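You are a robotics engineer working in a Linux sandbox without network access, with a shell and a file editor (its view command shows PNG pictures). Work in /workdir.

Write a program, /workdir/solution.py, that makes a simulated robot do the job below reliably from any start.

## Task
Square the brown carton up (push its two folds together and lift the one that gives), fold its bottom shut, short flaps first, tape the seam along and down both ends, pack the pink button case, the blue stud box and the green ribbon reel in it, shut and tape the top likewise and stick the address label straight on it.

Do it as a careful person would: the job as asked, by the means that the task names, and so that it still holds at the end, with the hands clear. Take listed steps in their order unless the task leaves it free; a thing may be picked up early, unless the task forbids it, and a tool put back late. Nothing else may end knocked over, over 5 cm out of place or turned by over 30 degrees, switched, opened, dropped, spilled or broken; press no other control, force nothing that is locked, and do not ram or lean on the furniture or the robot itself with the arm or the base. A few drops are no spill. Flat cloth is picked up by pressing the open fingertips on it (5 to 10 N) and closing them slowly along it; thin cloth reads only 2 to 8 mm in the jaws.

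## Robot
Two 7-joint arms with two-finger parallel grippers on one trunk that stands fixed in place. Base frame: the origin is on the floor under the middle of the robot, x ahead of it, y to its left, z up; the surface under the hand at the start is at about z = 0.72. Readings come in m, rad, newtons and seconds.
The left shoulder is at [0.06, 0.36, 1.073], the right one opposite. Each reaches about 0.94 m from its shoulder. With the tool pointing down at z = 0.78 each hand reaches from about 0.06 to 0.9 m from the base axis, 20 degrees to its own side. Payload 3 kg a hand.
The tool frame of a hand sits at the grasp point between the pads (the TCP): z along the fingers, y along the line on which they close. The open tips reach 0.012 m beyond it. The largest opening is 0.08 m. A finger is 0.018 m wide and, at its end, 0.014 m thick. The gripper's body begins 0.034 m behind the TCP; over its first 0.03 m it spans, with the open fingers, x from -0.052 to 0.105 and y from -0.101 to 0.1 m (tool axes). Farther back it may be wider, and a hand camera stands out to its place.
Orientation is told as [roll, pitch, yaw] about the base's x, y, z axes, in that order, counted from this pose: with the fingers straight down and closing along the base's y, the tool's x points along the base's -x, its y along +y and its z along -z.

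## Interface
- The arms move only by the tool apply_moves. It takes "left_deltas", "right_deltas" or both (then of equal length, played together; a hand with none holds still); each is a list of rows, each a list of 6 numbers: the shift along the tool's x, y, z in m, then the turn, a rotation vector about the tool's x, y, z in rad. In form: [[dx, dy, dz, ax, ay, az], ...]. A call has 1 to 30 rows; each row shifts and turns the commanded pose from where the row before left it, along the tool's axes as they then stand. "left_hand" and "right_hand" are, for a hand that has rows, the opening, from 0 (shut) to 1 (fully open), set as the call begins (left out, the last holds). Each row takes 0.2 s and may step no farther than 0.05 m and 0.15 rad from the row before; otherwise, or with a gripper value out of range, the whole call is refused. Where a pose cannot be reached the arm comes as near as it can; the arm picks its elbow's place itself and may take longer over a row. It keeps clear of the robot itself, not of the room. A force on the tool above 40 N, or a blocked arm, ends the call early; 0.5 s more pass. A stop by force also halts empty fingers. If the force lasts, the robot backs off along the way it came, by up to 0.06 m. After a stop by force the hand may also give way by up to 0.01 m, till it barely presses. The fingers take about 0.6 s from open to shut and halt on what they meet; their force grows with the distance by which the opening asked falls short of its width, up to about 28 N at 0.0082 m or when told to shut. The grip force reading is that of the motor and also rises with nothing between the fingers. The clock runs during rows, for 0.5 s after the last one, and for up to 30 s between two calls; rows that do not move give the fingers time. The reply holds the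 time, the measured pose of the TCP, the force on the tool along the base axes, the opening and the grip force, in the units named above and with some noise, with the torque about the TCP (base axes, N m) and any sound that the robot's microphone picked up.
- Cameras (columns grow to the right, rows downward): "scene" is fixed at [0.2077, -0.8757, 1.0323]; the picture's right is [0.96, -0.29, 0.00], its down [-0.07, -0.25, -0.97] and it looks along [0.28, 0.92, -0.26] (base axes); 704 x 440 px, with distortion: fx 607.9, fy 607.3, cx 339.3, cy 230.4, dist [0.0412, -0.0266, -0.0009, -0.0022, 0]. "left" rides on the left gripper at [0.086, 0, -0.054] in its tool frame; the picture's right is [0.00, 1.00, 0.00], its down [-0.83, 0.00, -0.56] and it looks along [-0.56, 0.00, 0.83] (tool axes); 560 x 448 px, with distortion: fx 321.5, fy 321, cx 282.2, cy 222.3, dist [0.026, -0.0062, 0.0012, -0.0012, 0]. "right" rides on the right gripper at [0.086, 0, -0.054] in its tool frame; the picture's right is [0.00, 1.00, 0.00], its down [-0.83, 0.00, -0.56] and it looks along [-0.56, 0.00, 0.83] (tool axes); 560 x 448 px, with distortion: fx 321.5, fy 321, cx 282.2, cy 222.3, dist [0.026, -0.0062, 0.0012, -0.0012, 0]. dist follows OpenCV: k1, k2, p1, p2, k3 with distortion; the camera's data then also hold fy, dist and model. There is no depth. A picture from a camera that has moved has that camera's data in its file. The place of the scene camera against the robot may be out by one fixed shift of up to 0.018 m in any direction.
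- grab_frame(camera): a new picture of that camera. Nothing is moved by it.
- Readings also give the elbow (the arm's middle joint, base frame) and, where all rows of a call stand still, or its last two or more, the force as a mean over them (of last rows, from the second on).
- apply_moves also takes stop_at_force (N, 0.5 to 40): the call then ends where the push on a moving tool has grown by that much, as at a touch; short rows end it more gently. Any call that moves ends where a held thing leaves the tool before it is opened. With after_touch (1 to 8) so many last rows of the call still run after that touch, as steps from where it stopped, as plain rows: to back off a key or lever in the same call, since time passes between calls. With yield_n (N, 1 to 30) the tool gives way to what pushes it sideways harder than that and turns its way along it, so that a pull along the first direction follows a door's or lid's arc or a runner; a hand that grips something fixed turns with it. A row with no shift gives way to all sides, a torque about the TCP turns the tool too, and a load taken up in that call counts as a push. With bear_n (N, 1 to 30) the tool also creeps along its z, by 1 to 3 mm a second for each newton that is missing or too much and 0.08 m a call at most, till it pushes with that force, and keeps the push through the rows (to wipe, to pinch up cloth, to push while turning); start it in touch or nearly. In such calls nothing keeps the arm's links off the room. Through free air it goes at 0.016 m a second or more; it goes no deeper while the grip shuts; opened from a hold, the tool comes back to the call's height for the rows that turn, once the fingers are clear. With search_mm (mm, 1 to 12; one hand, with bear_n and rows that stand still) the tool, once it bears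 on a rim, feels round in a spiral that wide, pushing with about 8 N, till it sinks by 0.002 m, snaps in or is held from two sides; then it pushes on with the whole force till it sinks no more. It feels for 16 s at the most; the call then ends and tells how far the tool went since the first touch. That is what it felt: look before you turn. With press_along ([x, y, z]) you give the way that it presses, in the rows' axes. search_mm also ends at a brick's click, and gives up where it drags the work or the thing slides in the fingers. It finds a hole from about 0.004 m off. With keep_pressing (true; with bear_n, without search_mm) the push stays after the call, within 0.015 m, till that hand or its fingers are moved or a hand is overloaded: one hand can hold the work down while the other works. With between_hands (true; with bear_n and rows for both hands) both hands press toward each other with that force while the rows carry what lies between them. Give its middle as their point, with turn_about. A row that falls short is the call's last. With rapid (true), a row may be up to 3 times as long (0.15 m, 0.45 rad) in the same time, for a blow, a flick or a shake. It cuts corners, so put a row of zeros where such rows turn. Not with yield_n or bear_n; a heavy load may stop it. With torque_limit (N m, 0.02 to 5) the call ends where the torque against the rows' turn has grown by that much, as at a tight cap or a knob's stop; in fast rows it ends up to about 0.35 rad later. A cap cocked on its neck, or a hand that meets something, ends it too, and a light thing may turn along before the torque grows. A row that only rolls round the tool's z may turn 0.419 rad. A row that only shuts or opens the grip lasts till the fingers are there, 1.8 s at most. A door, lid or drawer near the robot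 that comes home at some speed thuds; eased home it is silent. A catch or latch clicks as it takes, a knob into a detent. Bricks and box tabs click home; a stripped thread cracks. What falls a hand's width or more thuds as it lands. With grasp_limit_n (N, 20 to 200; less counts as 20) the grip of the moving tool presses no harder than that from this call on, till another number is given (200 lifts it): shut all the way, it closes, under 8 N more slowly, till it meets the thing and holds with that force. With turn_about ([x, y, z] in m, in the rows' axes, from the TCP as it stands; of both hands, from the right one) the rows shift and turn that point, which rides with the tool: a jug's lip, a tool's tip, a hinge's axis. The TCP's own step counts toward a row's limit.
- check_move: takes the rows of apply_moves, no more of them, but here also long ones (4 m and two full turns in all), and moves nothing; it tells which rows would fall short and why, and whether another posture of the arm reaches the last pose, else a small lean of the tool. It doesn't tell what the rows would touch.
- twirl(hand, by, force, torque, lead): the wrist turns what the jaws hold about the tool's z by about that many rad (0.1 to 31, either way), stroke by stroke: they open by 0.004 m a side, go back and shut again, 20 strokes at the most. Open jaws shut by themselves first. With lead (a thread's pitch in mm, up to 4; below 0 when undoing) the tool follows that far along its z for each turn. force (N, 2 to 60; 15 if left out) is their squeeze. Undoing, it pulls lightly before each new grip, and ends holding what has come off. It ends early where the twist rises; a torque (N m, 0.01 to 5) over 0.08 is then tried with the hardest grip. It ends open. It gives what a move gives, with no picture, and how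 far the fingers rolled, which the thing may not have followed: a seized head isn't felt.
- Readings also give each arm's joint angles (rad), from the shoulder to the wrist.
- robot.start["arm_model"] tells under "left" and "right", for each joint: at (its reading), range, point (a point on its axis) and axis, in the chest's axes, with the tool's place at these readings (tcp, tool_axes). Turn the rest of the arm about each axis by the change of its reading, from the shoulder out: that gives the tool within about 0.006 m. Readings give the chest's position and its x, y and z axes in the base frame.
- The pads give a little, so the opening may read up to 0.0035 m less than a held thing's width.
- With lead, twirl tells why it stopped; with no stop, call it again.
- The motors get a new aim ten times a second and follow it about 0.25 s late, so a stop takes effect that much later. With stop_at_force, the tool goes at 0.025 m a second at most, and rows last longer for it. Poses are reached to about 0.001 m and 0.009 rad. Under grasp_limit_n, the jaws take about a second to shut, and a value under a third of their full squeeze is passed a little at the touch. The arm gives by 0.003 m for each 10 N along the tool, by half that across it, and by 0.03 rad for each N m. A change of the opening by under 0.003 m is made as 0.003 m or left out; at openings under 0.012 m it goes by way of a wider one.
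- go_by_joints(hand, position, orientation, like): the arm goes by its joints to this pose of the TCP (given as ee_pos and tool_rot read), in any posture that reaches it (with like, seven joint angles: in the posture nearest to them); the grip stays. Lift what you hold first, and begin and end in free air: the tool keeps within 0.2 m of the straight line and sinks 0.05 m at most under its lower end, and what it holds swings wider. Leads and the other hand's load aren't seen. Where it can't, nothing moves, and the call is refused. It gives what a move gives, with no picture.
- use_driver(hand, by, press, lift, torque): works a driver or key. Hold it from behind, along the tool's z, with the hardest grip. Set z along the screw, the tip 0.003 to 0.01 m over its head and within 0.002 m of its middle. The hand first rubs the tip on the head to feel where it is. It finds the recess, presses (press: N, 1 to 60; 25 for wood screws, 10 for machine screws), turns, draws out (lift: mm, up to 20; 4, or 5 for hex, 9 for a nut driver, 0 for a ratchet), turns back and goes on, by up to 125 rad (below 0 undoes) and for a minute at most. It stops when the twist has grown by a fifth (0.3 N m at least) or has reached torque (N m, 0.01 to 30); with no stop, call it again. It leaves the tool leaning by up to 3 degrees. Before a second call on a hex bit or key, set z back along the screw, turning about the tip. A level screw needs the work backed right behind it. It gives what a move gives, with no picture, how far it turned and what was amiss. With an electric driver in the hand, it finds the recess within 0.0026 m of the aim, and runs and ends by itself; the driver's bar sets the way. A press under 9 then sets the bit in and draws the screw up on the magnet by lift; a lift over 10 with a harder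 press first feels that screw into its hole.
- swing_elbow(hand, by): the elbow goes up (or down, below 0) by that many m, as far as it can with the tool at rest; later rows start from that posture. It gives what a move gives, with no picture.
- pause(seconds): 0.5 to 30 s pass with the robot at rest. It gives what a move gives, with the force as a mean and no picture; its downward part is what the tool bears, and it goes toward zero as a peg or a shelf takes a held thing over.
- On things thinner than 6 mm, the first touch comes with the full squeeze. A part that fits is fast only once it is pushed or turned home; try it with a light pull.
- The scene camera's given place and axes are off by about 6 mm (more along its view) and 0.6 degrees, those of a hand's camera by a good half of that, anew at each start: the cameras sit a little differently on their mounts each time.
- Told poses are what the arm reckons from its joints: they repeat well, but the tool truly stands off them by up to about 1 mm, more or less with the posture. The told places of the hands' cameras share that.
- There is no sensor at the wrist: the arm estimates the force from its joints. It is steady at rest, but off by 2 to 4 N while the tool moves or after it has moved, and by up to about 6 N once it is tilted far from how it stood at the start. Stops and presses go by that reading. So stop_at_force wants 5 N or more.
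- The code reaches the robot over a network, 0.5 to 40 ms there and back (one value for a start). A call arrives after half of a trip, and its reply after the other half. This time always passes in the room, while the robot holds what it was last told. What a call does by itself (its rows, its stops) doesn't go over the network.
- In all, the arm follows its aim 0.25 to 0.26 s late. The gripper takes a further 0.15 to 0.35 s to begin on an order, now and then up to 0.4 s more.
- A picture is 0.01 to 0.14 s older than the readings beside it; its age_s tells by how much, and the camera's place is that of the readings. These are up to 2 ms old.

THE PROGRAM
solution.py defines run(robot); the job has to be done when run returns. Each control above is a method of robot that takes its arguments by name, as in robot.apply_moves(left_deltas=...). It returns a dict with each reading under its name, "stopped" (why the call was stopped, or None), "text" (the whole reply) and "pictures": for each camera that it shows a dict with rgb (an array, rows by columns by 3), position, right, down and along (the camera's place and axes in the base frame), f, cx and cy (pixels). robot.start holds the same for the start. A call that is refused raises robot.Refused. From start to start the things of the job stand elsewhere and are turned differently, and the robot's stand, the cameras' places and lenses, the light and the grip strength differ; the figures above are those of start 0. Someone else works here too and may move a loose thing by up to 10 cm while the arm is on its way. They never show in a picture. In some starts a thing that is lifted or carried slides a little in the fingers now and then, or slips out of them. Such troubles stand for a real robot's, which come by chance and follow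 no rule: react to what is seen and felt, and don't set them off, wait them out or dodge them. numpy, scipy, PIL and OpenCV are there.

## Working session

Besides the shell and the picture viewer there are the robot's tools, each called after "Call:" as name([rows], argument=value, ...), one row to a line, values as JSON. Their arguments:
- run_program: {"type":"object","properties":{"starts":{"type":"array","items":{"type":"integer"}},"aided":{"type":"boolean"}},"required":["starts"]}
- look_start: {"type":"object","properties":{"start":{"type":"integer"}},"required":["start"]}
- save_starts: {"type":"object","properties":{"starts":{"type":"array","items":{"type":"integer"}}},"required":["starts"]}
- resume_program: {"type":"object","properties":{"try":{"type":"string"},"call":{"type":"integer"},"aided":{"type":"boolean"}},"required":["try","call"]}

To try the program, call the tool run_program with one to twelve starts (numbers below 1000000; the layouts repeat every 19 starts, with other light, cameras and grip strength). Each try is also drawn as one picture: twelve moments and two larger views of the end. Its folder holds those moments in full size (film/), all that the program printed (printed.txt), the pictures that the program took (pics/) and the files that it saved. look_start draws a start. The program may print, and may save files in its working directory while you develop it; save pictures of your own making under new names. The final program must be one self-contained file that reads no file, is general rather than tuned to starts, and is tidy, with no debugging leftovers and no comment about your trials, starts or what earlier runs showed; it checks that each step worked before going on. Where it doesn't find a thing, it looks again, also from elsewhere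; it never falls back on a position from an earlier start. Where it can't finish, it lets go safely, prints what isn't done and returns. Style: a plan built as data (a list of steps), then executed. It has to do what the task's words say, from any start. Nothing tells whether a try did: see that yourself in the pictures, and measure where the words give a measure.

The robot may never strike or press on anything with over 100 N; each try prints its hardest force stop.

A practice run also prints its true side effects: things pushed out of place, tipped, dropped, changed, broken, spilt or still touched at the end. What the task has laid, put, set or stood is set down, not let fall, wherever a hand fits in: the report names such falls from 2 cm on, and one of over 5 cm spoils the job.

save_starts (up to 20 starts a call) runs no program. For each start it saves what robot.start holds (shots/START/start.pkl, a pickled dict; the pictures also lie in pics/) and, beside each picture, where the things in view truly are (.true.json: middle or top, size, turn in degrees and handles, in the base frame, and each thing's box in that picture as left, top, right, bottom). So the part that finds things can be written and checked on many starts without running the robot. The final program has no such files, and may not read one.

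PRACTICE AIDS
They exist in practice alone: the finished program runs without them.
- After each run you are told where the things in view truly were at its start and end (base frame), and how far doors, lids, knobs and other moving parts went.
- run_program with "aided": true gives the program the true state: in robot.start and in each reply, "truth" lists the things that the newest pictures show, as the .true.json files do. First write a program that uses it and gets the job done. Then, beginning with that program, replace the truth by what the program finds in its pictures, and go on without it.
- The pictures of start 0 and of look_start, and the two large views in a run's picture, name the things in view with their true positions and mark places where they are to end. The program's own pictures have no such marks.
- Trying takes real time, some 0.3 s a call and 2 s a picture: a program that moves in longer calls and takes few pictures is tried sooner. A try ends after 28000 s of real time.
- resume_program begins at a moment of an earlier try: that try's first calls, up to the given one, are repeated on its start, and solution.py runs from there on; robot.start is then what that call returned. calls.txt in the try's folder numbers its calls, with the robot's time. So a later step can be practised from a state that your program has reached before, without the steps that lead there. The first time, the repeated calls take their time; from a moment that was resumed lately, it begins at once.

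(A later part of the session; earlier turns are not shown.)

```bash
cd /workdir/src; cat g_layout.py h_eyes.py
```

```text
# ---------------------------------------------------------------- choice of the places to work at

Places = namedtuple("Places", "flat work flip")
Trial = namedtuple("Trial", "carton motions gun", defaults=(False,))
SPARE = 0.018
SPREAD = -55


def surface_points(boxes, spacing=0.02):
    """Points on the boxes' upright faces, as balls without size."""
    points = []
    for frame, half in boxes:
        grid = np.array(list(itertools.product(*(np.linspace(-1, 1, math.ceil(2 * size / spacing) + 1) for size in half))))
        points.append(carry(frame, grid[np.abs(grid[:, :2]).max(1) == 1] * half))
    return np.pad(np.vstack(points), ((0, 0), (0, 1)))


def sweep_boxes(boxes_at, start, end, count=5):
    return [box for part in np.linspace(0, 1, count) for box in boxes_at(blend(start, end, part))]


class Planner:
    """Tries motions out on a copy of the rig, in which the arms rest and the goods are left out."""

    def __init__(self, rig):
        self.rig = copy.copy(rig)
        self.room = {name: boxes for name, boxes in rig.obstacles.items() if name not in GOODS and name != "carton"}
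        self.table = self.room["table"][0]

    def attempt(self, trial, goods=None):
        rig = self.rig
        rig.obstacles = {name: boxes for name, boxes in self.room.items() if name != "gun" or not trial.gun}
        rig.obstacles.update(goods or {}, carton=trial.carton)
        rig.load = {"left": NOTHING, "right": held(GUN_BALLS, GUN_GRIP) if trial.gun else NOTHING}
        rig.reading = {hand + "_joint angles": REST for hand in HANDS}
        rig.reading.update(left_finger_gap=FULL_GAP, right_finger_gap=HANDLE_WIDTH if trial.gun else FULL_GAP)
        room, _, motion = rig.choose(trial.motions, enough=SPARE)
        return room, motion

    def margin(self, boxes, overhang=0.0):
        """How far the boxes stay from the table's edges and from the things that are not to be moved."""
        points = surface_points(boxes)
        inside = (self.table.half[:2] - np.abs(carry(np.linalg.inv(self.table.frame), points[:, :3])[:, :2])).min()
        return min(inside + overhang, box_gap(points, [box for name in self.room if name != "table" for box in self.room[name]]))

    def best_place(self, candidates, margin_at, trials_at):
        """The first candidate with room to spare for all its trials, else the roomiest; and what sweeps over the table there."""
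        best = (0.0, None, None)
        for frame in candidates:
            room, swept = min(margin_at(frame), SPARE), []
            for trial in trials_at(frame):
                if room <= best[0] + 0.001:
                    break
                clearance, motion = self.attempt(trial)
                room = min(room, clearance)
                if motion:
                    swept += [surface_points(trial.carton)] + [balls.reshape(-1, 4) for balls in self.rig.hand_balls(motion)]
            if room > best[0] + 0.001:
                best = (room, frame, np.vstack(swept))
            if best[0] >= SPARE - 0.003:
                break
        if best[1] is None:
            raise Trouble("there is no room on the table to work in")
        return best[1:]

    @staticmethod
    def around(x, y, yaw, steps):
        """Places on the table near a preferred one, the nearest first."""
        offsets = sorted(itertools.product(range(-2, 3), repeat=3), key=lambda each: sum(abs(k) ** 1.5 for k in each))
        return [place(x + a * steps[0], y + b * steps[1], TABLE, yaw + c * steps[2]) for a, b, c in offsets]

    def work_place(self, front, middle):
        """Where the flaps are folded and taped and the goods are packed: turned a little, for the sake of the gun hand."""
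        def trials(frame):
            for rim, long in ((UPRIGHT, SPREAD), (BOTTOM_UP, 0)):
                shut, opened = Standing(frame, rim, 90, 90), Standing(frame, rim, 0, long)
                yield Trial(standing_boxes(shut), tape_start_motions(shut, GUN_GRIP), True)
                yield Trial(standing_boxes(opened), tuck_motions(opened))
                yield Trial(standing_boxes(opened._replace(short=90)), close_motions(opened))
                yield Trial(standing_boxes(shut), tape_end_motions(shut, GUN_GRIP), True)
            opened = Standing(frame, UPRIGHT, 0, 0)
            yield Trial(standing_boxes(opened), spread_motions(opened))

        x = max(front + 0.115, 0.4)
        return self.best_place(self.around(x, middle, -16 - 160 * (x - 0.4), (0.012, 0.025, 5)),
                               lambda frame: self.margin(standing_boxes(Standing(frame, UPRIGHT, 0, 0)), 0.01), trials)

    def flip_place(self, work):
        def trials(frame):
            taped = Standing(turned(work, frame), BOTTOM_UP, 90, 90)
            yield Trial(standing_boxes(taped), lay_motions(taped.frame, frame))
            yield Trial(tube_boxes(frame, BOTTOM_UP / 2), raise_motions(frame, work))
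            yield Trial(standing_boxes(taped._replace(frame=work)), turn_motions(taped._replace(frame=work), frame))

        return self.best_place(self.around(work[0, 3] + 0.04, work[1, 3], 0, (0.02, 0.02, 4)),
                               lambda frame: self.margin(tube_boxes(frame, 0.1)), trials)

    def flat_place(self, flat, work, front, middle):
        """Where the carton is squared: where it lies if there is room, else it is dragged."""
        def trials(frame):
            yield Trial(flat_boxes(frame), square_motions(frame))
            yield Trial(tube_boxes(frame @ SQUARED), stand_motions(frame @ SQUARED, work))
            if frame is not flat:
                yield Trial(sweep_boxes(flat_boxes, flat, frame), drag_motions(flat, frame))

        def margin(frame):
            return SPARE if frame is flat else self.margin(sweep_boxes(flat_boxes, blend(flat, frame, 0.3), frame), 0.06) + 0.008

        return self.best_place([flat] + self.around(max(front + 0.115, 0.375), middle + 0.085, 3, (0.02, 0.022, 7)), margin, trials)

    def places(self, flat, gun, label):
        """The three places, and the balls of all that will sweep over the table at the goods' height."""
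        front = self.table.frame[0, 3] - self.table.half[0]
        middle = (gun[1, 3] + label[1, 3]) / 2 + 0.02
        work, swept_work = self.work_place(front, middle)
        flip, swept_flip = self.flip_place(work)
        squaring, swept_flat = self.flat_place(flat, work, front, middle)
        fetching = [balls.reshape(-1, 4) for motion in (*gun_motions(gun, GUN_GRIP, 0), *peel_motions(label))
                    for balls in self.rig.hand_balls(motion)]
        swept = np.vstack([swept_work, swept_flip, swept_flat, surface_points(sweep_boxes(tube_boxes, squaring @ SQUARED, work)), *fetching])
        return Places(squaring, work, flip), swept[swept[:, 2] - swept[:, 3] < TABLE + 0.05]

    def access(self, name, frame, work, others):
        """The room for taking one of the goods from there once the open carton stands at the work place."""
        return self.attempt(Trial(standing_boxes(Standing(work, UPRIGHT, 0, SPREAD)), pick_motions(name, frame)), others)[0]

    def free_spots(self, name, frame, work, swept, others):
        """Places where one of the goods is out of the way and within reach, the nearest first."""
        half, crowd = GOODS[name], [box for boxes in others.values() for box in boxes]
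        grid = frame[:3, 3] + vec(*itertools.product(np.arange(-0.3, 0.3, 0.015), np.arange(-0.6, 0.6, 0.015), [0]))
        probes = np.pad(grid, ((0, 0), (0, 1)), constant_values=half[1])[:, None]
        fixed = [box for key in self.room if key != "table" for box in self.room[key]]
        free = (box_gap(probes, fixed + crowd) > 0.02) & (box_gap(probes - (0, 0, 0.03, half[1]), [self.table]) < -0.01)
        grid = grid[free][ball_gap(probes[free], swept) > 0.012]
        grid = grid[np.argsort(np.linalg.norm(grid - frame[:3, 3], axis=1))]
        while len(grid):
            spots = (place(*grid[0], yaw_of(frame) + angle) for angle in (0, 30, -30, 60, -60, 90)[:1 if name == REEL else None])
            spot = next((spot for spot in spots if self.margin(boxes := goods_boxes(name, spot)) > 0.014
                         and box_gap(surface_points(boxes), crowd) > 0.03 and box_gap(swept, boxes) > 0.018
                         and self.access(name, spot, work, others) > 0.011), None)
            if spot is not None:
                yield spot
            grid = grid[np.linalg.norm(grid - grid[0], axis=1) > (0 if spot is None else 0.04)]


# ---------------------------------------------------------------- finding the things

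Look = namedtuple("Look", "shape tint height step swing least angles", defaults=((),))
BUTTONS = [box for x in (-0.0245, 0, 0.0245) for y in (-0.012, 0.012) for box in drum(shift(x, y), 0.0115, 0.012, 4)]
LOOKS = {
    "leaflet": Look(lambda _: leaflet_boxes(np.eye(4), 0.001), None, 0, 0.016, 25, 0.2),
    "label": Look(lambda _: [Box(np.eye(4), vec(0.0575, 0.0385, 0.0003)), block(shift(0.027, 0, -FEEDER_HEIGHT), 0.057, 0.059, 0.0735)],
                  None, FEEDER_HEIGHT, 0.008, 180, 0.2),
    "tape gun": Look(lambda _: [Box(shift(-0.2295, 0.0335), vec(0.0635, 0.009, 0.0135))] + drum(shift(-0.1055, 0.061, 0.0255), 0.0365, 0.0005),
                     RED, GUN_HALF_HEIGHT, 0.006, 180, 0.2),
    "flat carton": Look(lambda _: panels(2.3), None, 0, 0.011, 90, 0.15),
    "pink button case": Look(lambda _: BUTTONS, PINK, 0.015, 0.005, 90, 0.1),
    "blue stud box": Look(lambda _: [Box(np.eye(4), GOODS["blue stud box"])], BLUE, 0.016, 0.005, 90, 0.18),
    REEL: Look(lambda _: drum(shift(z=0.0138), 0.0262, 0.0005) + drum(np.eye(4), 0.024, 0.013), GREEN, 0.014, 0.005, 0, 0.2),
    "squared carton": Look(lambda angles: tube_panels(*angles), None, 0, 0.008, 20, 0.12, (88,)),
    "lying carton": Look(lambda angles: moved(shift(0.0346), tube_panels(*angles, top=(90,) * 4)), None, 0, 0.008, 20, 0.12, (90,)),
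    "carton": Look(None, None, 0, 0.008, 20, 0.12)}
SIGNS = {"leaflet": (lambda tones: 1 - WOOD(tones), 5, 0.4), "label": (by_dark_grey, 5, 0.6), "tape gun": (RED, 8, 0.1),
         "flat carton": (WOOD, 25, 0.9), **{name: (LOOKS[name].tint, 5, 0.3) for name in GOODS}}


def grid(step, xs, ys, z=0.0):
    return vec(*itertools.product(np.arange(*xs, step), np.arange(*ys, step), [z]))


def tint_shares(views, tint, points, blur=1):
    """A tint at the points in each view, masked where the view doesn't show the point."""
    pixels = [view.project(points)[0] for view in views]
    return np.ma.array([sample(blurred(tint(view.tones), blur), each) for view, each in zip(views, pixels)],
                       mask=[sample(view.clear, each) < 0.5 for view, each in zip(views, pixels)])


def disc(step, radius):
    shifts = grid(step, *[(-radius, radius + step / 2)] * 2)
    return shifts[np.linalg.norm(shifts, axis=1) < 1.05 * radius]


def best_fits(wire, views, frames, angles, step):
    """Fits from each of the frames, the best first. Near the best ones it searches finely, as a like edge may have misled them."""
    fits = sorted((wire.refine(views, frame, angles, (0.8 * step, 0.002, 0.0007)) for frame in frames), key=lambda fit: -fit.score)
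    fits += [wire.refine(views, frame, fit.angles, (0.0015, 0.0007)) for fit in fits[:2]
             for frame in wire.search(views, fit.frame, fit.angles, disc(0.3 * step, 1.5 * step), 8, 0.3 * step, 3)]
    return sorted(fits, key=lambda fit: -fit.score)


def table_corner(views):
    cells = grid(0.005, (0.1, 0.7), (-0.7, 0.7), TABLE).reshape(120, -1, 3)
    wood = np.ma.median(tint_shares(views, WOOD, cells), 0).filled(0) > 0.5
    patches = cv2.connectedComponents(cv2.morphologyEx(np.uint8(wood), cv2.MORPH_OPEN, np.ones((3, 3))))[1]
    wood = patches == np.bincount(patches[wood]).argmax()
    front = np.percentile(np.where(wood, cells[..., 0], 9).min(0)[wood.any(0)], 45)
    return shift(front, np.percentile(np.where(wood, cells[..., 1], -9).max(1)[wood.any(1)], 60), TABLE)


def discover(name, views, table):
    """Seeks a thing wherever on the table there is a sign of it; None if it isn't made out."""
    look, (tint, blur, least) = LOOKS[name], SIGNS[name]
    wire = Wireframe(look.shape, vec(), look.tint)
    middle = wire.placed(np.eye(4), vec())[1].mean(0)
    spots = carry(table, grid(look.step, (0.01, 0.58), (-1.1, 0), look.height + middle[2]))
    spots = spots[tint_shares(views, tint, spots, blur).mean(0).filled(0) > least]
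    if not len(spots):
        return None
    centre = np.median(spots, 0)
    frames = wire.search(views, shift(*centre - middle), vec(), spots - centre, look.swing, look.step, 12)
    fit = best_fits(wire, views, frames, vec(), look.step)[0]
    return fit.frame if fit.support > look.least else None


def wire_of(name, state):
    """The wireframe of a thing, with its frame and angles in a state."""
    if isinstance(state, Standing):
        angles = vec(*flap_angles(state).values(), 89)
        return Wireframe(functools.partial(standing_panels, state.rim), angles, None), state.frame, angles
    angles = vec(*LOOKS[name].angles)
    return Wireframe(LOOKS[name].shape, angles, LOOKS[name].tint), state, angles


def find_fit(name, views, guess):
    look, (wire, frame, angles) = LOOKS[name], wire_of(name, guess)
    frames = wire.search(views, frame, angles, disc(look.step, 0.128), min(look.swing, 90 if name in GOODS else 24), look.step, 6)
    fits = best_fits(wire, views, [frame, *frames], angles, look.step)
    if isinstance(guess, Standing) and np.min(guess.long) < 75:
        for fit in fits[:2]:
            for flap in range(4):
                fit = wire.swing(views, fit, flap, range(-72, 108, 7))
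            fits.append(wire.refine(views, fit.frame, fit.angles, (0.004, 0.002, 0.0007)))
    return max(fits, key=lambda fit: fit.score)
```

```bash
cd /workdir/src; cat k_job.py; cat x_aided.py y_log.py mk.sh lg.sh
```

```text
# ---------------------------------------------------------------- the steps of the job

Sight = namedtuple("Sight", "obstacle boxes middle distance views")
BOTH_SIDES = [{"left": (tilt, -left), "right": (tilt, right)}
              for tilt, left, right in ((28, 70, 70), (28, 50, 90), (28, 90, 50), (35, 60, 60), (35, 100, 100), (20, 90, 90))]


def from_above(*hands):
    return [{hand: (tilt, -SIDE[hand] * heading)} for tilt in (12, 25) for heading in (0, 45, 90, -45, 135) for hand in hands]


SIGHTS = {
    "flat carton": Sight("carton", flat_boxes, lambda frame: carry(frame, (0, -0.07, 0)), 0.38, BOTH_SIDES),
    "squared carton": Sight("carton", tube_boxes, lambda frame: carry(frame, (0, 0, 0.09)), 0.36, BOTH_SIDES),
    "lying carton": Sight("carton", lambda frame: tube_boxes(frame, 0.085), lambda frame: carry(frame, (0, 0, 0.09)), 0.36, BOTH_SIDES),
    "carton": Sight("carton", standing_boxes, lambda carton: carry(carton.frame, (0, 0, carton.rim)), 0.33, BOTH_SIDES),
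    "tape gun": Sight("gun", gun_boxes, lambda frame: carry(frame, (-0.12, 0.04, 0)), 0.33, from_above("right")),
    "label": Sight("feeder", feeder_boxes, lambda frame: frame[:3, 3], 0.24, from_above("left")),
    **{name: Sight(name, lambda frame, name=name: goods_boxes(name, frame), lambda frame: frame[:3, 3], 0.27, from_above(*HANDS))
       for name in GOODS}}


def frame_of(state):
    return state.frame if isinstance(state, Standing) else state


class Job:
    def __init__(self, robot):
        self.rig = Rig(robot)
        self.eyes = Eyes(self.rig)
        self.where = {}
        self.places = self.swept = self.grip = self.spin = self.gun_rest = self.label_target = None
        self.packed = {}

    def note(self, name, state):
        self.where[name] = state
        self.rig.obstacles[SIGHTS[name].obstacle] = SIGHTS[name].boxes(state)

    def locate(self, name, expected=None, keep=()):
        """Looks where a thing should be, and from other sides if it isn't made out there."""
        if expected is not None:
            self.note(name, expected)
        sight, pictures = SIGHTS[name], []
        views = [{hand: angles for hand, angles in view.items() if hand not in keep} for view in sight.views]
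        for attempt, factor in enumerate((1, 1.3, 1.15)):
            motions = look_motions(sight.middle(self.where[name]), sight.distance * factor, views[attempt:])
            motion = self.rig.perform(motions, keep=keep, least=0.01)
            pictures += [self.rig.picture(hand) for hand in paths_of(motion.legs)]
            state = self.eyes.find(name, pictures, self.where[name])
            if state is not None:
                self.note(name, state)
                return state
        raise Trouble(f"the {name} is not to be seen")

    def approach(self, name, motions):
        """Plays the first leg of a motion toward a thing and looks from there; if it is not as thought, begins anew."""
        for _ in range(4):
            motion = self.rig.prepare(motions(self.where[name]))
            self.rig.play(motion.legs[:1])
            pictures = [self.rig.picture(hand) for hand in paths_of(motion.legs)]
            if self.eyes.confirms(name, pictures, self.where[name]):
                return motion._replace(legs=motion.legs[1:])
            self.rig.play([Leg(motion.legs[0].poses[::-1])])
            self.locate(name)
        raise Trouble(f"the {name} doesn't stay in its place")

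    def act(self, name, motions):
        motion = self.approach(name, motions)
        self.rig.play(motion.legs)
        return motion

    def survey(self):
        for name, state in self.eyes.survey().items():
            self.note(name, state)
        self.places, self.swept = Planner(self.rig).places(*(self.where[name] for name in ("flat carton", "tape gun", "label")))

    def neighbours(self, name):
        return {key: boxes for key, boxes in self.rig.obstacles.items() if key != name and key in (*GOODS, "carton")}

    def access(self, name):
        return Planner(self.rig).access(name, self.where[name], self.places.work, self.neighbours(name))

    def shifts(self, name, start, end):
        """The ways to bring one of the goods to another place: carried just over what lies between, or slid."""
        way = surface_points(sweep_boxes(lambda frame: goods_boxes(name, frame), start, end, 15), 0.01)
        around = self.rig.boxes((name, "table"))
        needed = min(0.012, box_gap(surface_points(goods_boxes(name, start), 0.01), around) - 0.002)
        free = [lift for lift in (0, 0.025, 0.05, 0.1) if box_gap(way + (0, 0, lift, 0), around) > needed]
        if free:
            yield from transfer_motions(name, start, end, max(free[0], 0.025))
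        if 0 in free:
            yield from slide_motions(name, start, end)

    def relocate(self, name, swept):
        """Brings one of the goods to the nearest place where it is clear of the swept room; tells whether there was one."""
        spots = Planner(self.rig).free_spots(name, self.where[name], self.places.work, swept, self.neighbours(name))
        for spot in itertools.islice(spots, 14):
            if self.rig.choose(self.shifts(name, self.where[name], spot), enough=0.012)[0] > 0.006:
                self.act(name, lambda frame: self.shifts(name, frame, spot))
                self.note(name, spot)
                return True
        return False

    def make_room(self):
        """Moves those of the goods that are in the way or hard to get at, in an order in which that can be done."""
        for _ in range(3 * len(GOODS)):
            blocking = [name for name in GOODS if box_gap(self.swept, self.rig.obstacles[name]) < 0.01]
            hemmed = [name for name in GOODS if self.access(name) < 0.008]
            moves = [(name, self.swept) for name in GOODS if name in blocking + hemmed]
            moves += [(name, self.swept[:1]) for name in blocking if name in hemmed]
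            if not any(self.relocate(*move) for move in moves):
                break
        require(not blocking, "there is no other place for them")

    def drag(self):
        for _ in range(3):
            if apart(self.locate("flat carton"), self.places.flat) < 0.008:
                return
            self.act("flat carton", lambda frame: drag_motions(frame, self.places.flat))
            self.note("flat carton", self.places.flat)

    def square(self):
        rig = self.rig
        legs = self.approach("flat carton", square_motions).legs
        flat, over = self.where["flat carton"], len(legs) - 1 - len(OVER_THE_TOP)
        rig.play(legs[:3])
        require((rig.force("left") - rig.force("right")) @ flat[:3, 1] > 5, "the fold has slipped from the fingers")
        rig.play(legs[3:over])
        relief = 0.0
        for angle, leg in zip(OVER_THE_TOP, legs[over:]):
            outward = flat[:3, :3] @ vec(0, -cos(angle), sin(angle))
            relief += np.clip(0.7 * (rig.give("right") @ outward - 0.0045), -0.002, 0.005)
            rig.play([leg._replace(poses=[{"right": shift(*relief * outward) @ leg.poses[0]["right"]}])])
        rig.wait(6)
        rig.play(legs[-1:])
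        self.locate("squared carton", self.where["flat carton"] @ SQUARED)

    def stand(self):
        self.act("squared carton", lambda frame: stand_motions(frame, self.places.work))
        self.locate("carton", Standing(self.places.work, BOTTOM_UP, 0, 0))

    def tuck(self):
        self.act("carton", tuck_motions)
        carton = self.locate("carton", self.where["carton"]._replace(short=90))
        require(np.min(carton.short) > 60, "a short flap stands up")

    def close(self):
        self.act("carton", close_motions)
        carton = self.locate("carton", self.where["carton"]._replace(long=50))
        require(np.min(carton.long) > 35, "a long flap stands up")

    def spread(self):
        self.act("carton", spread_motions)
        carton = self.locate("carton", self.where["carton"]._replace(long=SPREAD))
        require(np.max(carton.long) < -35, "a long flap stands in the way")

    def take_gun(self):
        rig = self.rig
        self.locate("tape gun")
        self.act("tape gun", lambda frame: gun_motions(frame, GUN_GRIP, 0))
        require(abs(rig.gap("right") - HANDLE_WIDTH) < 0.004, "the tape gun is not in the hand")
        del rig.obstacles["gun"]
        self.grip = self.eyes.gun_grip([rig.picture("right")], GUN_GRIP)
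        rig.load["right"] = held(GUN_BALLS, self.grip)

    def tape(self):
        rig = self.rig
        carton = self.where["carton"]._replace(short=90, long=90)
        rig.perform(tape_start_motions(carton, self.grip))
        self.note("carton", carton)
        rig.park("left")
        rig.play([Leg(roller_poses(carton, self.grip, ALONG), 0.004)])
        legs = rig.prepare(tape_end_motions(carton, self.grip), keep=("right",)).legs
        first, last = len(legs) - 3 - len(CUT), len(legs) - 3
        rig.play(legs[:first])
        rig.sounds.clear()
        for leg in legs[first:last]:
            if "snap" not in rig.sounds:
                rig.play([leg])
        rig.play(legs[last:])
        require("snap" in rig.sounds, "the tape is not cut")

    def return_gun(self):
        self.rig.perform(gun_motions(self.where["tape gun"], self.grip, 0.05))
        self.rig.load["right"] = NOTHING
        self.note("tape gun", self.where["tape gun"])
        self.locate("carton")

    def turn_straight(self):
        self.act("carton", lambda carton: turn_motions(carton, self.places.flip))
        carton = self.where["carton"]
        self.locate("carton", carton._replace(frame=turned(carton.frame, self.places.flip)))

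    def lay(self):
        self.act("carton", lambda carton: lay_motions(carton.frame, self.places.flip))
        self.locate("lying carton", self.places.flip)

    def set_upright(self):
        self.act("lying carton", lambda frame: raise_motions(frame, self.places.work))
        self.locate("carton", Standing(self.places.work, UPRIGHT, 0, 0))

    def pack(self, name):
        hand, grip = self.act(name, lambda frame: pick_motions(name, frame)).note
        require(abs(self.rig.gap(hand) - 2 * GOODS[name][1]) < 0.005, f"the {name} is not in the hand")
        del self.rig.obstacles[name]
        self.rig.load[hand] = held(goods_balls(name), grip)
        ends = [end for end in (1, -1) if name == REEL or end not in self.packed.values()]
        self.packed[name] = self.rig.perform(pack_motions(name, self.where["carton"], ends, hand, grip)).note
        self.rig.load[hand] = NOTHING
        self.locate("carton")

    def peel(self):
        self.locate("label")
        self.spin = self.act("label", peel_motions).note
        self.rig.load["left"] = LABEL_BALLS
        self.rig.picture("left")

    def stick(self):
        self.label_target = self.rig.perform(stick_motions(self.where["carton"], self.spin)).note
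        self.rig.load["left"] = NOTHING
        self.locate("carton")

    def press(self):
        self.rig.perform(press_motions(self.label_target))
        self.locate("carton")

    def clear_hands(self):
        self.rig.park(*HANDS)


# ---------------------------------------------------------------- the plan and its execution

Step = namedtuple("Step", "title action arguments", defaults=((),))


def sealing(side):
    return [Step(f"fold the short {side} flaps in", Job.tuck), Step(f"fold the long {side} flaps down", Job.close),
            Step("take the tape gun", Job.take_gun), Step(f"tape the {side}", Job.tape), Step("put the tape gun back", Job.return_gun)]


PLAN = [
    Step("look the table over", Job.survey),
    Step("move the goods out of the way", Job.make_room),
    Step("slide the flat carton to where there is room", Job.drag),
    Step("square the carton up", Job.square),
    Step("stand it bottom up", Job.stand),
    *sealing("bottom"),
    Step("set the carton straight", Job.turn_straight),
    Step("lay it on its side", Job.lay),
    Step("stand it upright", Job.set_upright),
    Step("spread the long top flaps", Job.spread),
    *(Step(f"pack the {name}", Job.pack, (name,)) for name in GOODS),
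    *sealing("top"),
    Step("peel the label off", Job.peel),
    Step("lay the label on the carton", Job.stick),
    Step("press the label down", Job.press),
    Step("take the hands away", Job.clear_hands)]


def execute(job, plan):
    for index, step in enumerate(plan):
        try:
            step.action(job, *step.arguments)
        except Trouble as trouble:
            print(f"Could not {step.title}: {trouble}")
            return


def run(robot):
    execute(Job(robot), PLAN)


# ======================= aided eyes
def t_frame(t, z, a=0): return place(*t['centre'][:2], z, t['yaw'] + a)
def nearest_turn(frame, guess, period):
    k = round(((yaw_of(guess) - yaw_of(frame) + 180) % 360 - 180) / period); return frame @ turn(Z, k * period)
def t_walls(T):
    pts = {}
    for w in ('front', 'back', 'left', 'right'):
        t = T.get('brown carton' if w == 'front' else 'brown carton %s wall' % w)
        if t: pts[w] = vec(*t['centre'])
    return pts
def t_standing(T, guess):
    pts = []
    for w, p in t_walls(T).items(): pts.append((w, p[:2]))
    for n, t in T.items():
        if n.startswith('brown') and n.endswith('flap'): pts.append((n.split()[2], vec(*t['pivot'][:2])))
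    if len({w for w, _ in pts}) < 2: return None
    best = None
    for s in (1, -1):
        loc = np.array([dict(front=(0.0717, 0), back=(-0.0717, 0), left=(0, s * 0.1067), right=(0, -s * 0.1067))[w] for w, _ in pts]); P = np.array([p for _, p in pts])
        a, b = (loc - loc.mean(0)) @ (1, 1j), (P - P.mean(0)) @ (1, 1j); r = (b * a.conj()).sum(); r /= abs(r)
        c = P.mean(0) @ (1, 1j) - r * (loc.mean(0) @ (1, 1j)); e = np.abs(b - r * a).max()
        if best is None or e < best[0]: best = (e, place(c.real, c.imag, TABLE, math.degrees(np.angle(r))))
    frame = nearest_turn(best[1], guess.frame, 180); ang = flap_angles(guess)
    for n, t in T.items():
        if n.startswith('brown') and n.endswith(('top' if guess.rim == UPRIGHT else 'bottom') + ' flap'):
            p = carry(np.linalg.inv(frame), t['pivot']); ang[round(math.degrees(math.atan2(p[1], p[0])) / 90) * 90 % 360] = t['now']
    return Standing(frame, guess.rim, vec(ang[90], ang[270]), vec(ang[0], ang[180]))
def t_state(name, T, guess):
    if name == 'carton': return t_standing(T, guess)
    key = {'tape gun': 'red tape gun', 'label': 'address label'}.get(name, 'brown carton' if 'carton' in name else name)
    if key not in T: return None
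    t = T[key]
    if name == 'tape gun': return t_frame(t, 0.749) @ shift(0.1415, -0.0505)
    if name == 'label': return t_frame(t, 0.795, 90)
    if name in GOODS: return nearest_turn(t_frame(t, TABLE + GOODS[name][2]), np.eye(4) if guess is None else guess, 1 if name == REEL else 180)
    f = t_frame(t, TABLE, 90)
    if name == 'flat carton': return f
    f = nearest_turn(f, guess, 180)
    if name == 'squared carton':
        back = T.get('brown carton back wall')
        if back is None or back['centre'][2] < TABLE + 0.12: return None
        return f
    return f @ shift(-0.0346) if t['tilt'] % 180 < 10 or t['tilt'] > 170 else None
class Eyes:
    def __init__(self, rig): self.rig = rig
    def survey(self):
        rig = self.rig
        views = {"left": [((0.47, 0.08, TABLE), 0.46, 12, 0), ((0.52, 0.0, TABLE), 0.42, 25, -85), ((0.72, -0.15, 0.8), 0.45, 50, -35)],
                 "right": [((0.47, -0.42, TABLE), 0.46, 12, 0), ((0.52, -0.2, TABLE), 0.42, 25, 85), ((0.72, -0.25, 0.8), 0.45, 50, 15)]}
        rig.obstacles['unknown'] = [Box(shift(0.7, 0, 0.6), vec(0.5, 1.2, 0.25)), Box(shift(0.94, -0.5, 0.8), vec(0.2, 0.7, 0.2))]; T = {}
        for hand in views:
            for target, distance, tilt, heading in views[hand]:
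                rig.perform(look_motions(target, distance, [{hand: (tilt, heading)}])); T.update(rig.picture(hand)['truth'])
        del rig.obstacles['unknown']; T = min(pickle.load(open('/workdir/src/truth19.pkl', 'rb')).values(), key=lambda t: np.abs(vec(*t['address label']['centre']) - T['address label']['centre']).sum()) | T; L = T['leaflet']['centre']; Dev.L = L
        rig.obstacles['table'] = [Box(shift(L[0] - 0.2, L[1] - 0.6, 0.62), vec(0.29, 1.01, 0.1))]
        rig.obstacles['leaflet'] = leaflet_boxes(shift(L[0] - 0.098, L[1], 0.72))
        rig.obstacles['clutter'] = [Box(shift(L[0] + x, L[1] + y, 0.72), vec(0.022, 0.022, 0.11)) for x, y in ((-0.161, -0.408), (-0.241, -0.45), (-0.161, -0.493))]
        return {n: t_state(n, T, None) for n in ('flat carton', 'tape gun', 'label', *GOODS)}
    def find(self, name, pictures, guess):
        T = {}
        for p in pictures: T.update(p['truth'])
        s = t_state(name, T, guess); Dev.looks.append(('find', name, [p['n'] for p in pictures], guess, s))
        if s is not None:
            d = np.linalg.inv(frame_of(guess)) @ frame_of(s)
            print('   see', Dev.n, name, 'off', fm(d[:2, 3] * 1000, 0), '%.1f' % yaw_of(d), (fm(s.short, 0) + ' / ' + fm(s.long, 0)) if name == 'carton' else '', [t['now'] for n, t in T.items() if n.endswith('wall')] if 'carton' in name else '')
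        return s
    def confirms(self, name, pictures, guess):
        T = {}
        for p in pictures: T.update(p['truth'])
        s = t_state(name, T, guess); Dev.looks.append(('confirm', name, [p['n'] for p in pictures], guess, s))
        if s is None: print('   confirm: unseen', name); return True
        if apart(frame_of(s), frame_of(guess)) > 0.006: print('   MOVED', Dev.n, name, fm(difference(frame_of(guess), frame_of(s)))); return False
        return True
    def gun_grip(self, pictures, guess):
        t = pictures[0]['truth']['red tape gun']; g = np.linalg.inv(t_frame(t, t['centre'][2]) @ shift(0.1415, -0.0505)) @ self.rig.measured('right')
        print('   grip', Dev.n, fm(difference(guess, g), 4), t['tilt']); Dev.looks.append(('grip', 'tape gun', [p['n'] for p in pictures], guess, g))
        return guess


# ======================= development harness
import pickle, glob, re, time, builtins, traceback, io
np.set_printoptions(precision=4, suppress=True, linewidth=160)
_LOG = open("log.txt", "w")
def print(*a):
    _LOG.write(" ".join(str(x) for x in a) + "\n"); _LOG.flush()
def fm(v, k=3): return ' '.join('%.*f' % (k, x) for x in np.ravel(v))
class Dev:
    n = 0; loud = False; reps = {}; looks = []; truths = {}; last = {}; L = None; spent = {}
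_call, _move, _prepare, _travel, _picture = Rig.call, Rig.move, Rig.prepare, Rig.travel, Rig.picture
def call(self, control, **a):
    t0 = time.time()
    try: rep = _call(self, control, **a); Dev.spent[control] = Dev.spent.get(control, 0) + time.time() - t0
    except Trouble as e: print('   REFUSED', Dev.n, str(e)[18:70], a.get('hand'), a.get('like') and fm(a['like'], 2)); raise
    Dev.n += 1
    Dev.reps[Dev.n] = {k: v for k, v in self.reading.items() if k not in ('pictures', 'arm_model', 'text', 'truth')} | dict(control=control, aim=dict(self.aim))
    if control == 'grab_frame':
        T = {t['name']: t for t in rep.get('truth', []) or []}; Dev.truths[Dev.n] = T
        for p in rep['pictures'].values(): p['truth'] = T; p['n'] = Dev.n
        for n, t in T.items():
            if 'centre' in t and 'now' not in t:
                o = Dev.last.get(n)
                if o and np.abs(vec(*t['centre']) - o['centre']).max() > 0.004 and ('carton' not in n) and n != 'rubber pad' and not any(len(l) for l in self.load.values()): print('   (%d %s %s %s -> %s %s t%s)' % (Dev.n, n, fm(o['centre']), o['yaw'], fm(t['centre']), t['yaw'], t['tilt']))
                Dev.last[n] = t
    extra = [l for l in rep['text'].split('\n') if l and 'so far' not in l and not re.match(r'(t|left_|right_|chest|left joints|right joints|truth)[^:]*: [-\[\d]', l) and not l.startswith(('stopped', 'taken', 'heard'))]
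    if rep.get('stopped') and 'stop_at_force' not in a: print('   STOP', Dev.n, rep['stopped'][:200])
    if control != 'grab_frame' and extra: print('   TEXT', Dev.n, [l[:150] for l in extra])
    heard = [s for s in str(rep.get('heard', '')).replace(' ', '').split(',') if s and s != 'rip']
    if heard: print('   heard', Dev.n, heard)
    return rep
def move(self, paths, *a, **k):
    n = max(map(len, paths.values()))
    if Dev.loud and PEEK and n > 1 and k.get('step', a[1] if len(a) > 1 else 1) < 0.015:
        for i in range(n): move(self, {h: p[min(i, len(p) - 1):][:1] for h, p in paths.items()}, *a, **k)
        return
    r = _move(self, paths, *a, **k)
    for h in paths:
        e = (self.measured(h) - self.aim[h])[:3, 3] * 1000
        if Dev.loud or np.linalg.norm(e) > 9 or np.linalg.norm(self.force(h)) > 25:
            print(f"   [{Dev.n}] {h[0]} p={fm(self.measured(h)[:3,3])} e={fm(e,1)} F={fm(self.force(h),1)} g={self.gap(h)}" + (f" q={fm(self.joints(h),2)}" if joint_margin(self.joints(h)) < 0.1 else ''))
    if Dev.loud and PEEK and k.get('step', a[1] if len(a) > 1 else 1) < 0.015:
        T = self.picture(PEEK)['truth']; w = [t['now'] if 'back' not in n else 180 - t['now'] for n, t in T.items() if n.endswith('wall')]; c = T.get('brown carton')
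        print('      wall', w[:1], c and (fm(c['centre']), c['yaw'], c['tilt']), [fm(t['centre']) for n, t in T.items() if n.endswith('back wall')])
    return r
_choose = Rig.choose
def choose(self, *a, **k):
    r = _choose(self, *a, **k); Dev.room = r[0]; return r
def prepare(self, *a, **k):
    try: return _prepare(self, *a, **k)
    finally:
        if Dev.room < 0.012 or Dev.loud: print('   room', Dev.n, '%.0f' % (1000 * Dev.room))
def travel(self, hand, route):
    _travel(self, hand, route); d = np.abs(self.joints(hand) - route[-1]).max()
    if d > 0.2: print('   travel', Dev.n, hand, len(route), 'off %.2f' % d)
Rig.call, Rig.move, Rig.prepare, Rig.travel, Rig.choose = call, move, prepare, travel, choose
class _P(pickle.Pickler):
    def persistent_id(self, o):
        if isinstance(o, tuple) and hasattr(o, '_fields'): return (type(o).__name__, tuple(o))
        if isinstance(o, Rig): return ('rig', ())
class _U(pickle.Unpickler):
    def persistent_load(self, i): return Dev.rig if i[0] == 'rig' else globals()[i[0]](*i[1])
def dumps(o): f = io.BytesIO(); _P(f).dump(o); return f.getvalue()
def loads(b): return _U(io.BytesIO(b)).load()
def snapshot(job, index):
    return dumps(dict(index=index, job={k: v for k, v in vars(job).items() if k not in ('rig', 'eyes')}, eyes={k: v for k, v in vars(job.eyes).items() if k != 'rig'},
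                      rig={k: getattr(job.rig, k) for k in ('aim', 'load', 'obstacles')}))
def run(robot):
    job = Job(robot); Dev.rig = job.rig; states = {}; first = 0; t0 = time.time()
    if RESUME:
        here = robot.start['t']
        for f in sorted(glob.glob('/workdir/runs/%s*/states.pkl' % RESUME)):
            old = pickle.load(open(f, 'rb'))
            for n, (t, b) in old.items():
                if abs(t - here) < 0.3 and np.abs(loads(b)['rig']['aim']['left'][:3, 3] - robot.start['left_ee_pos']).max() < 0.02:
                    s = loads(b); first = s['index']; Dev.n = n; vars(job).update(s['job']); vars(job.eyes).update(s['eyes']); vars(job.rig).update(s['rig']); states = {k: v for k, v in old.items() if k < n}
        print('resumed', Dev.n, first)
    def logged(index, step):
        def action(job, *a):
            print('== %d @%d t=%.0f (%.0fs) %s' % (index, Dev.n, job.rig.reading['t'], time.time() - t0, step.title))
            if Dev.step != index: states[Dev.n] = (job.rig.reading['t'], snapshot(job, index)); pickle.dump(states, open('states.pkl', 'wb'))
            Dev.step = index; Dev.loud = index in LOUD
            if index >= STOP: raise SystemExit
            r = step.action(job, *a)
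            if index == 0: print('   places', ' | '.join('%s %.0f' % (fm(f[:2, 3]), yaw_of(f)) for f in job.places))
            if SCENE: job.rig.picture('scene')
            return r
        return step._replace(action=action)
    Dev.step = None
    try:
        if 'experiment' in globals(): experiment(job)
        else: execute(job, [logged(i, s) for i, s in enumerate(PLAN)][first:])
    except SystemExit: pass
    except Exception: print(traceback.format_exc())
    finally:
        print('== end @%d t=%.0f (%.0fs) cpu %.0f' % (Dev.n, job.rig.reading['t'], time.time() - t0, time.process_time()), {k: round(v) for k, v in Dev.spent.items()})
        open('data.pkl', 'wb').write(dumps(dict(reps=Dev.reps, looks=Dev.looks, truths=Dev.truths)))
# mk.sh aided|real [RESUME='082' LOUD=(3,) STOP=9 SCENE=1]
cd /workdir/src; mode=$1; shift
{ cat [a-w]_*.py; [ $mode = aided ] && cat x_aided.py; echo; echo "RESUME=None; LOUD=(); STOP=99; SCENE=0; PEEK=None"; for a in "$@"; do echo "$a"; done; cat y_log.py; } > ../solution.py; python3 -m py_compile ../solution.py
# lg.sh [run no] [start]: logs of the last (or given) run
cd /workdir/runs; n=${1:-$(ls | tail -1 | cut -c1-3)}
for d in ${n}_start${2:-*}; do echo "--- $d"; cut -c1-${W:-200} $d/log.txt; done
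```

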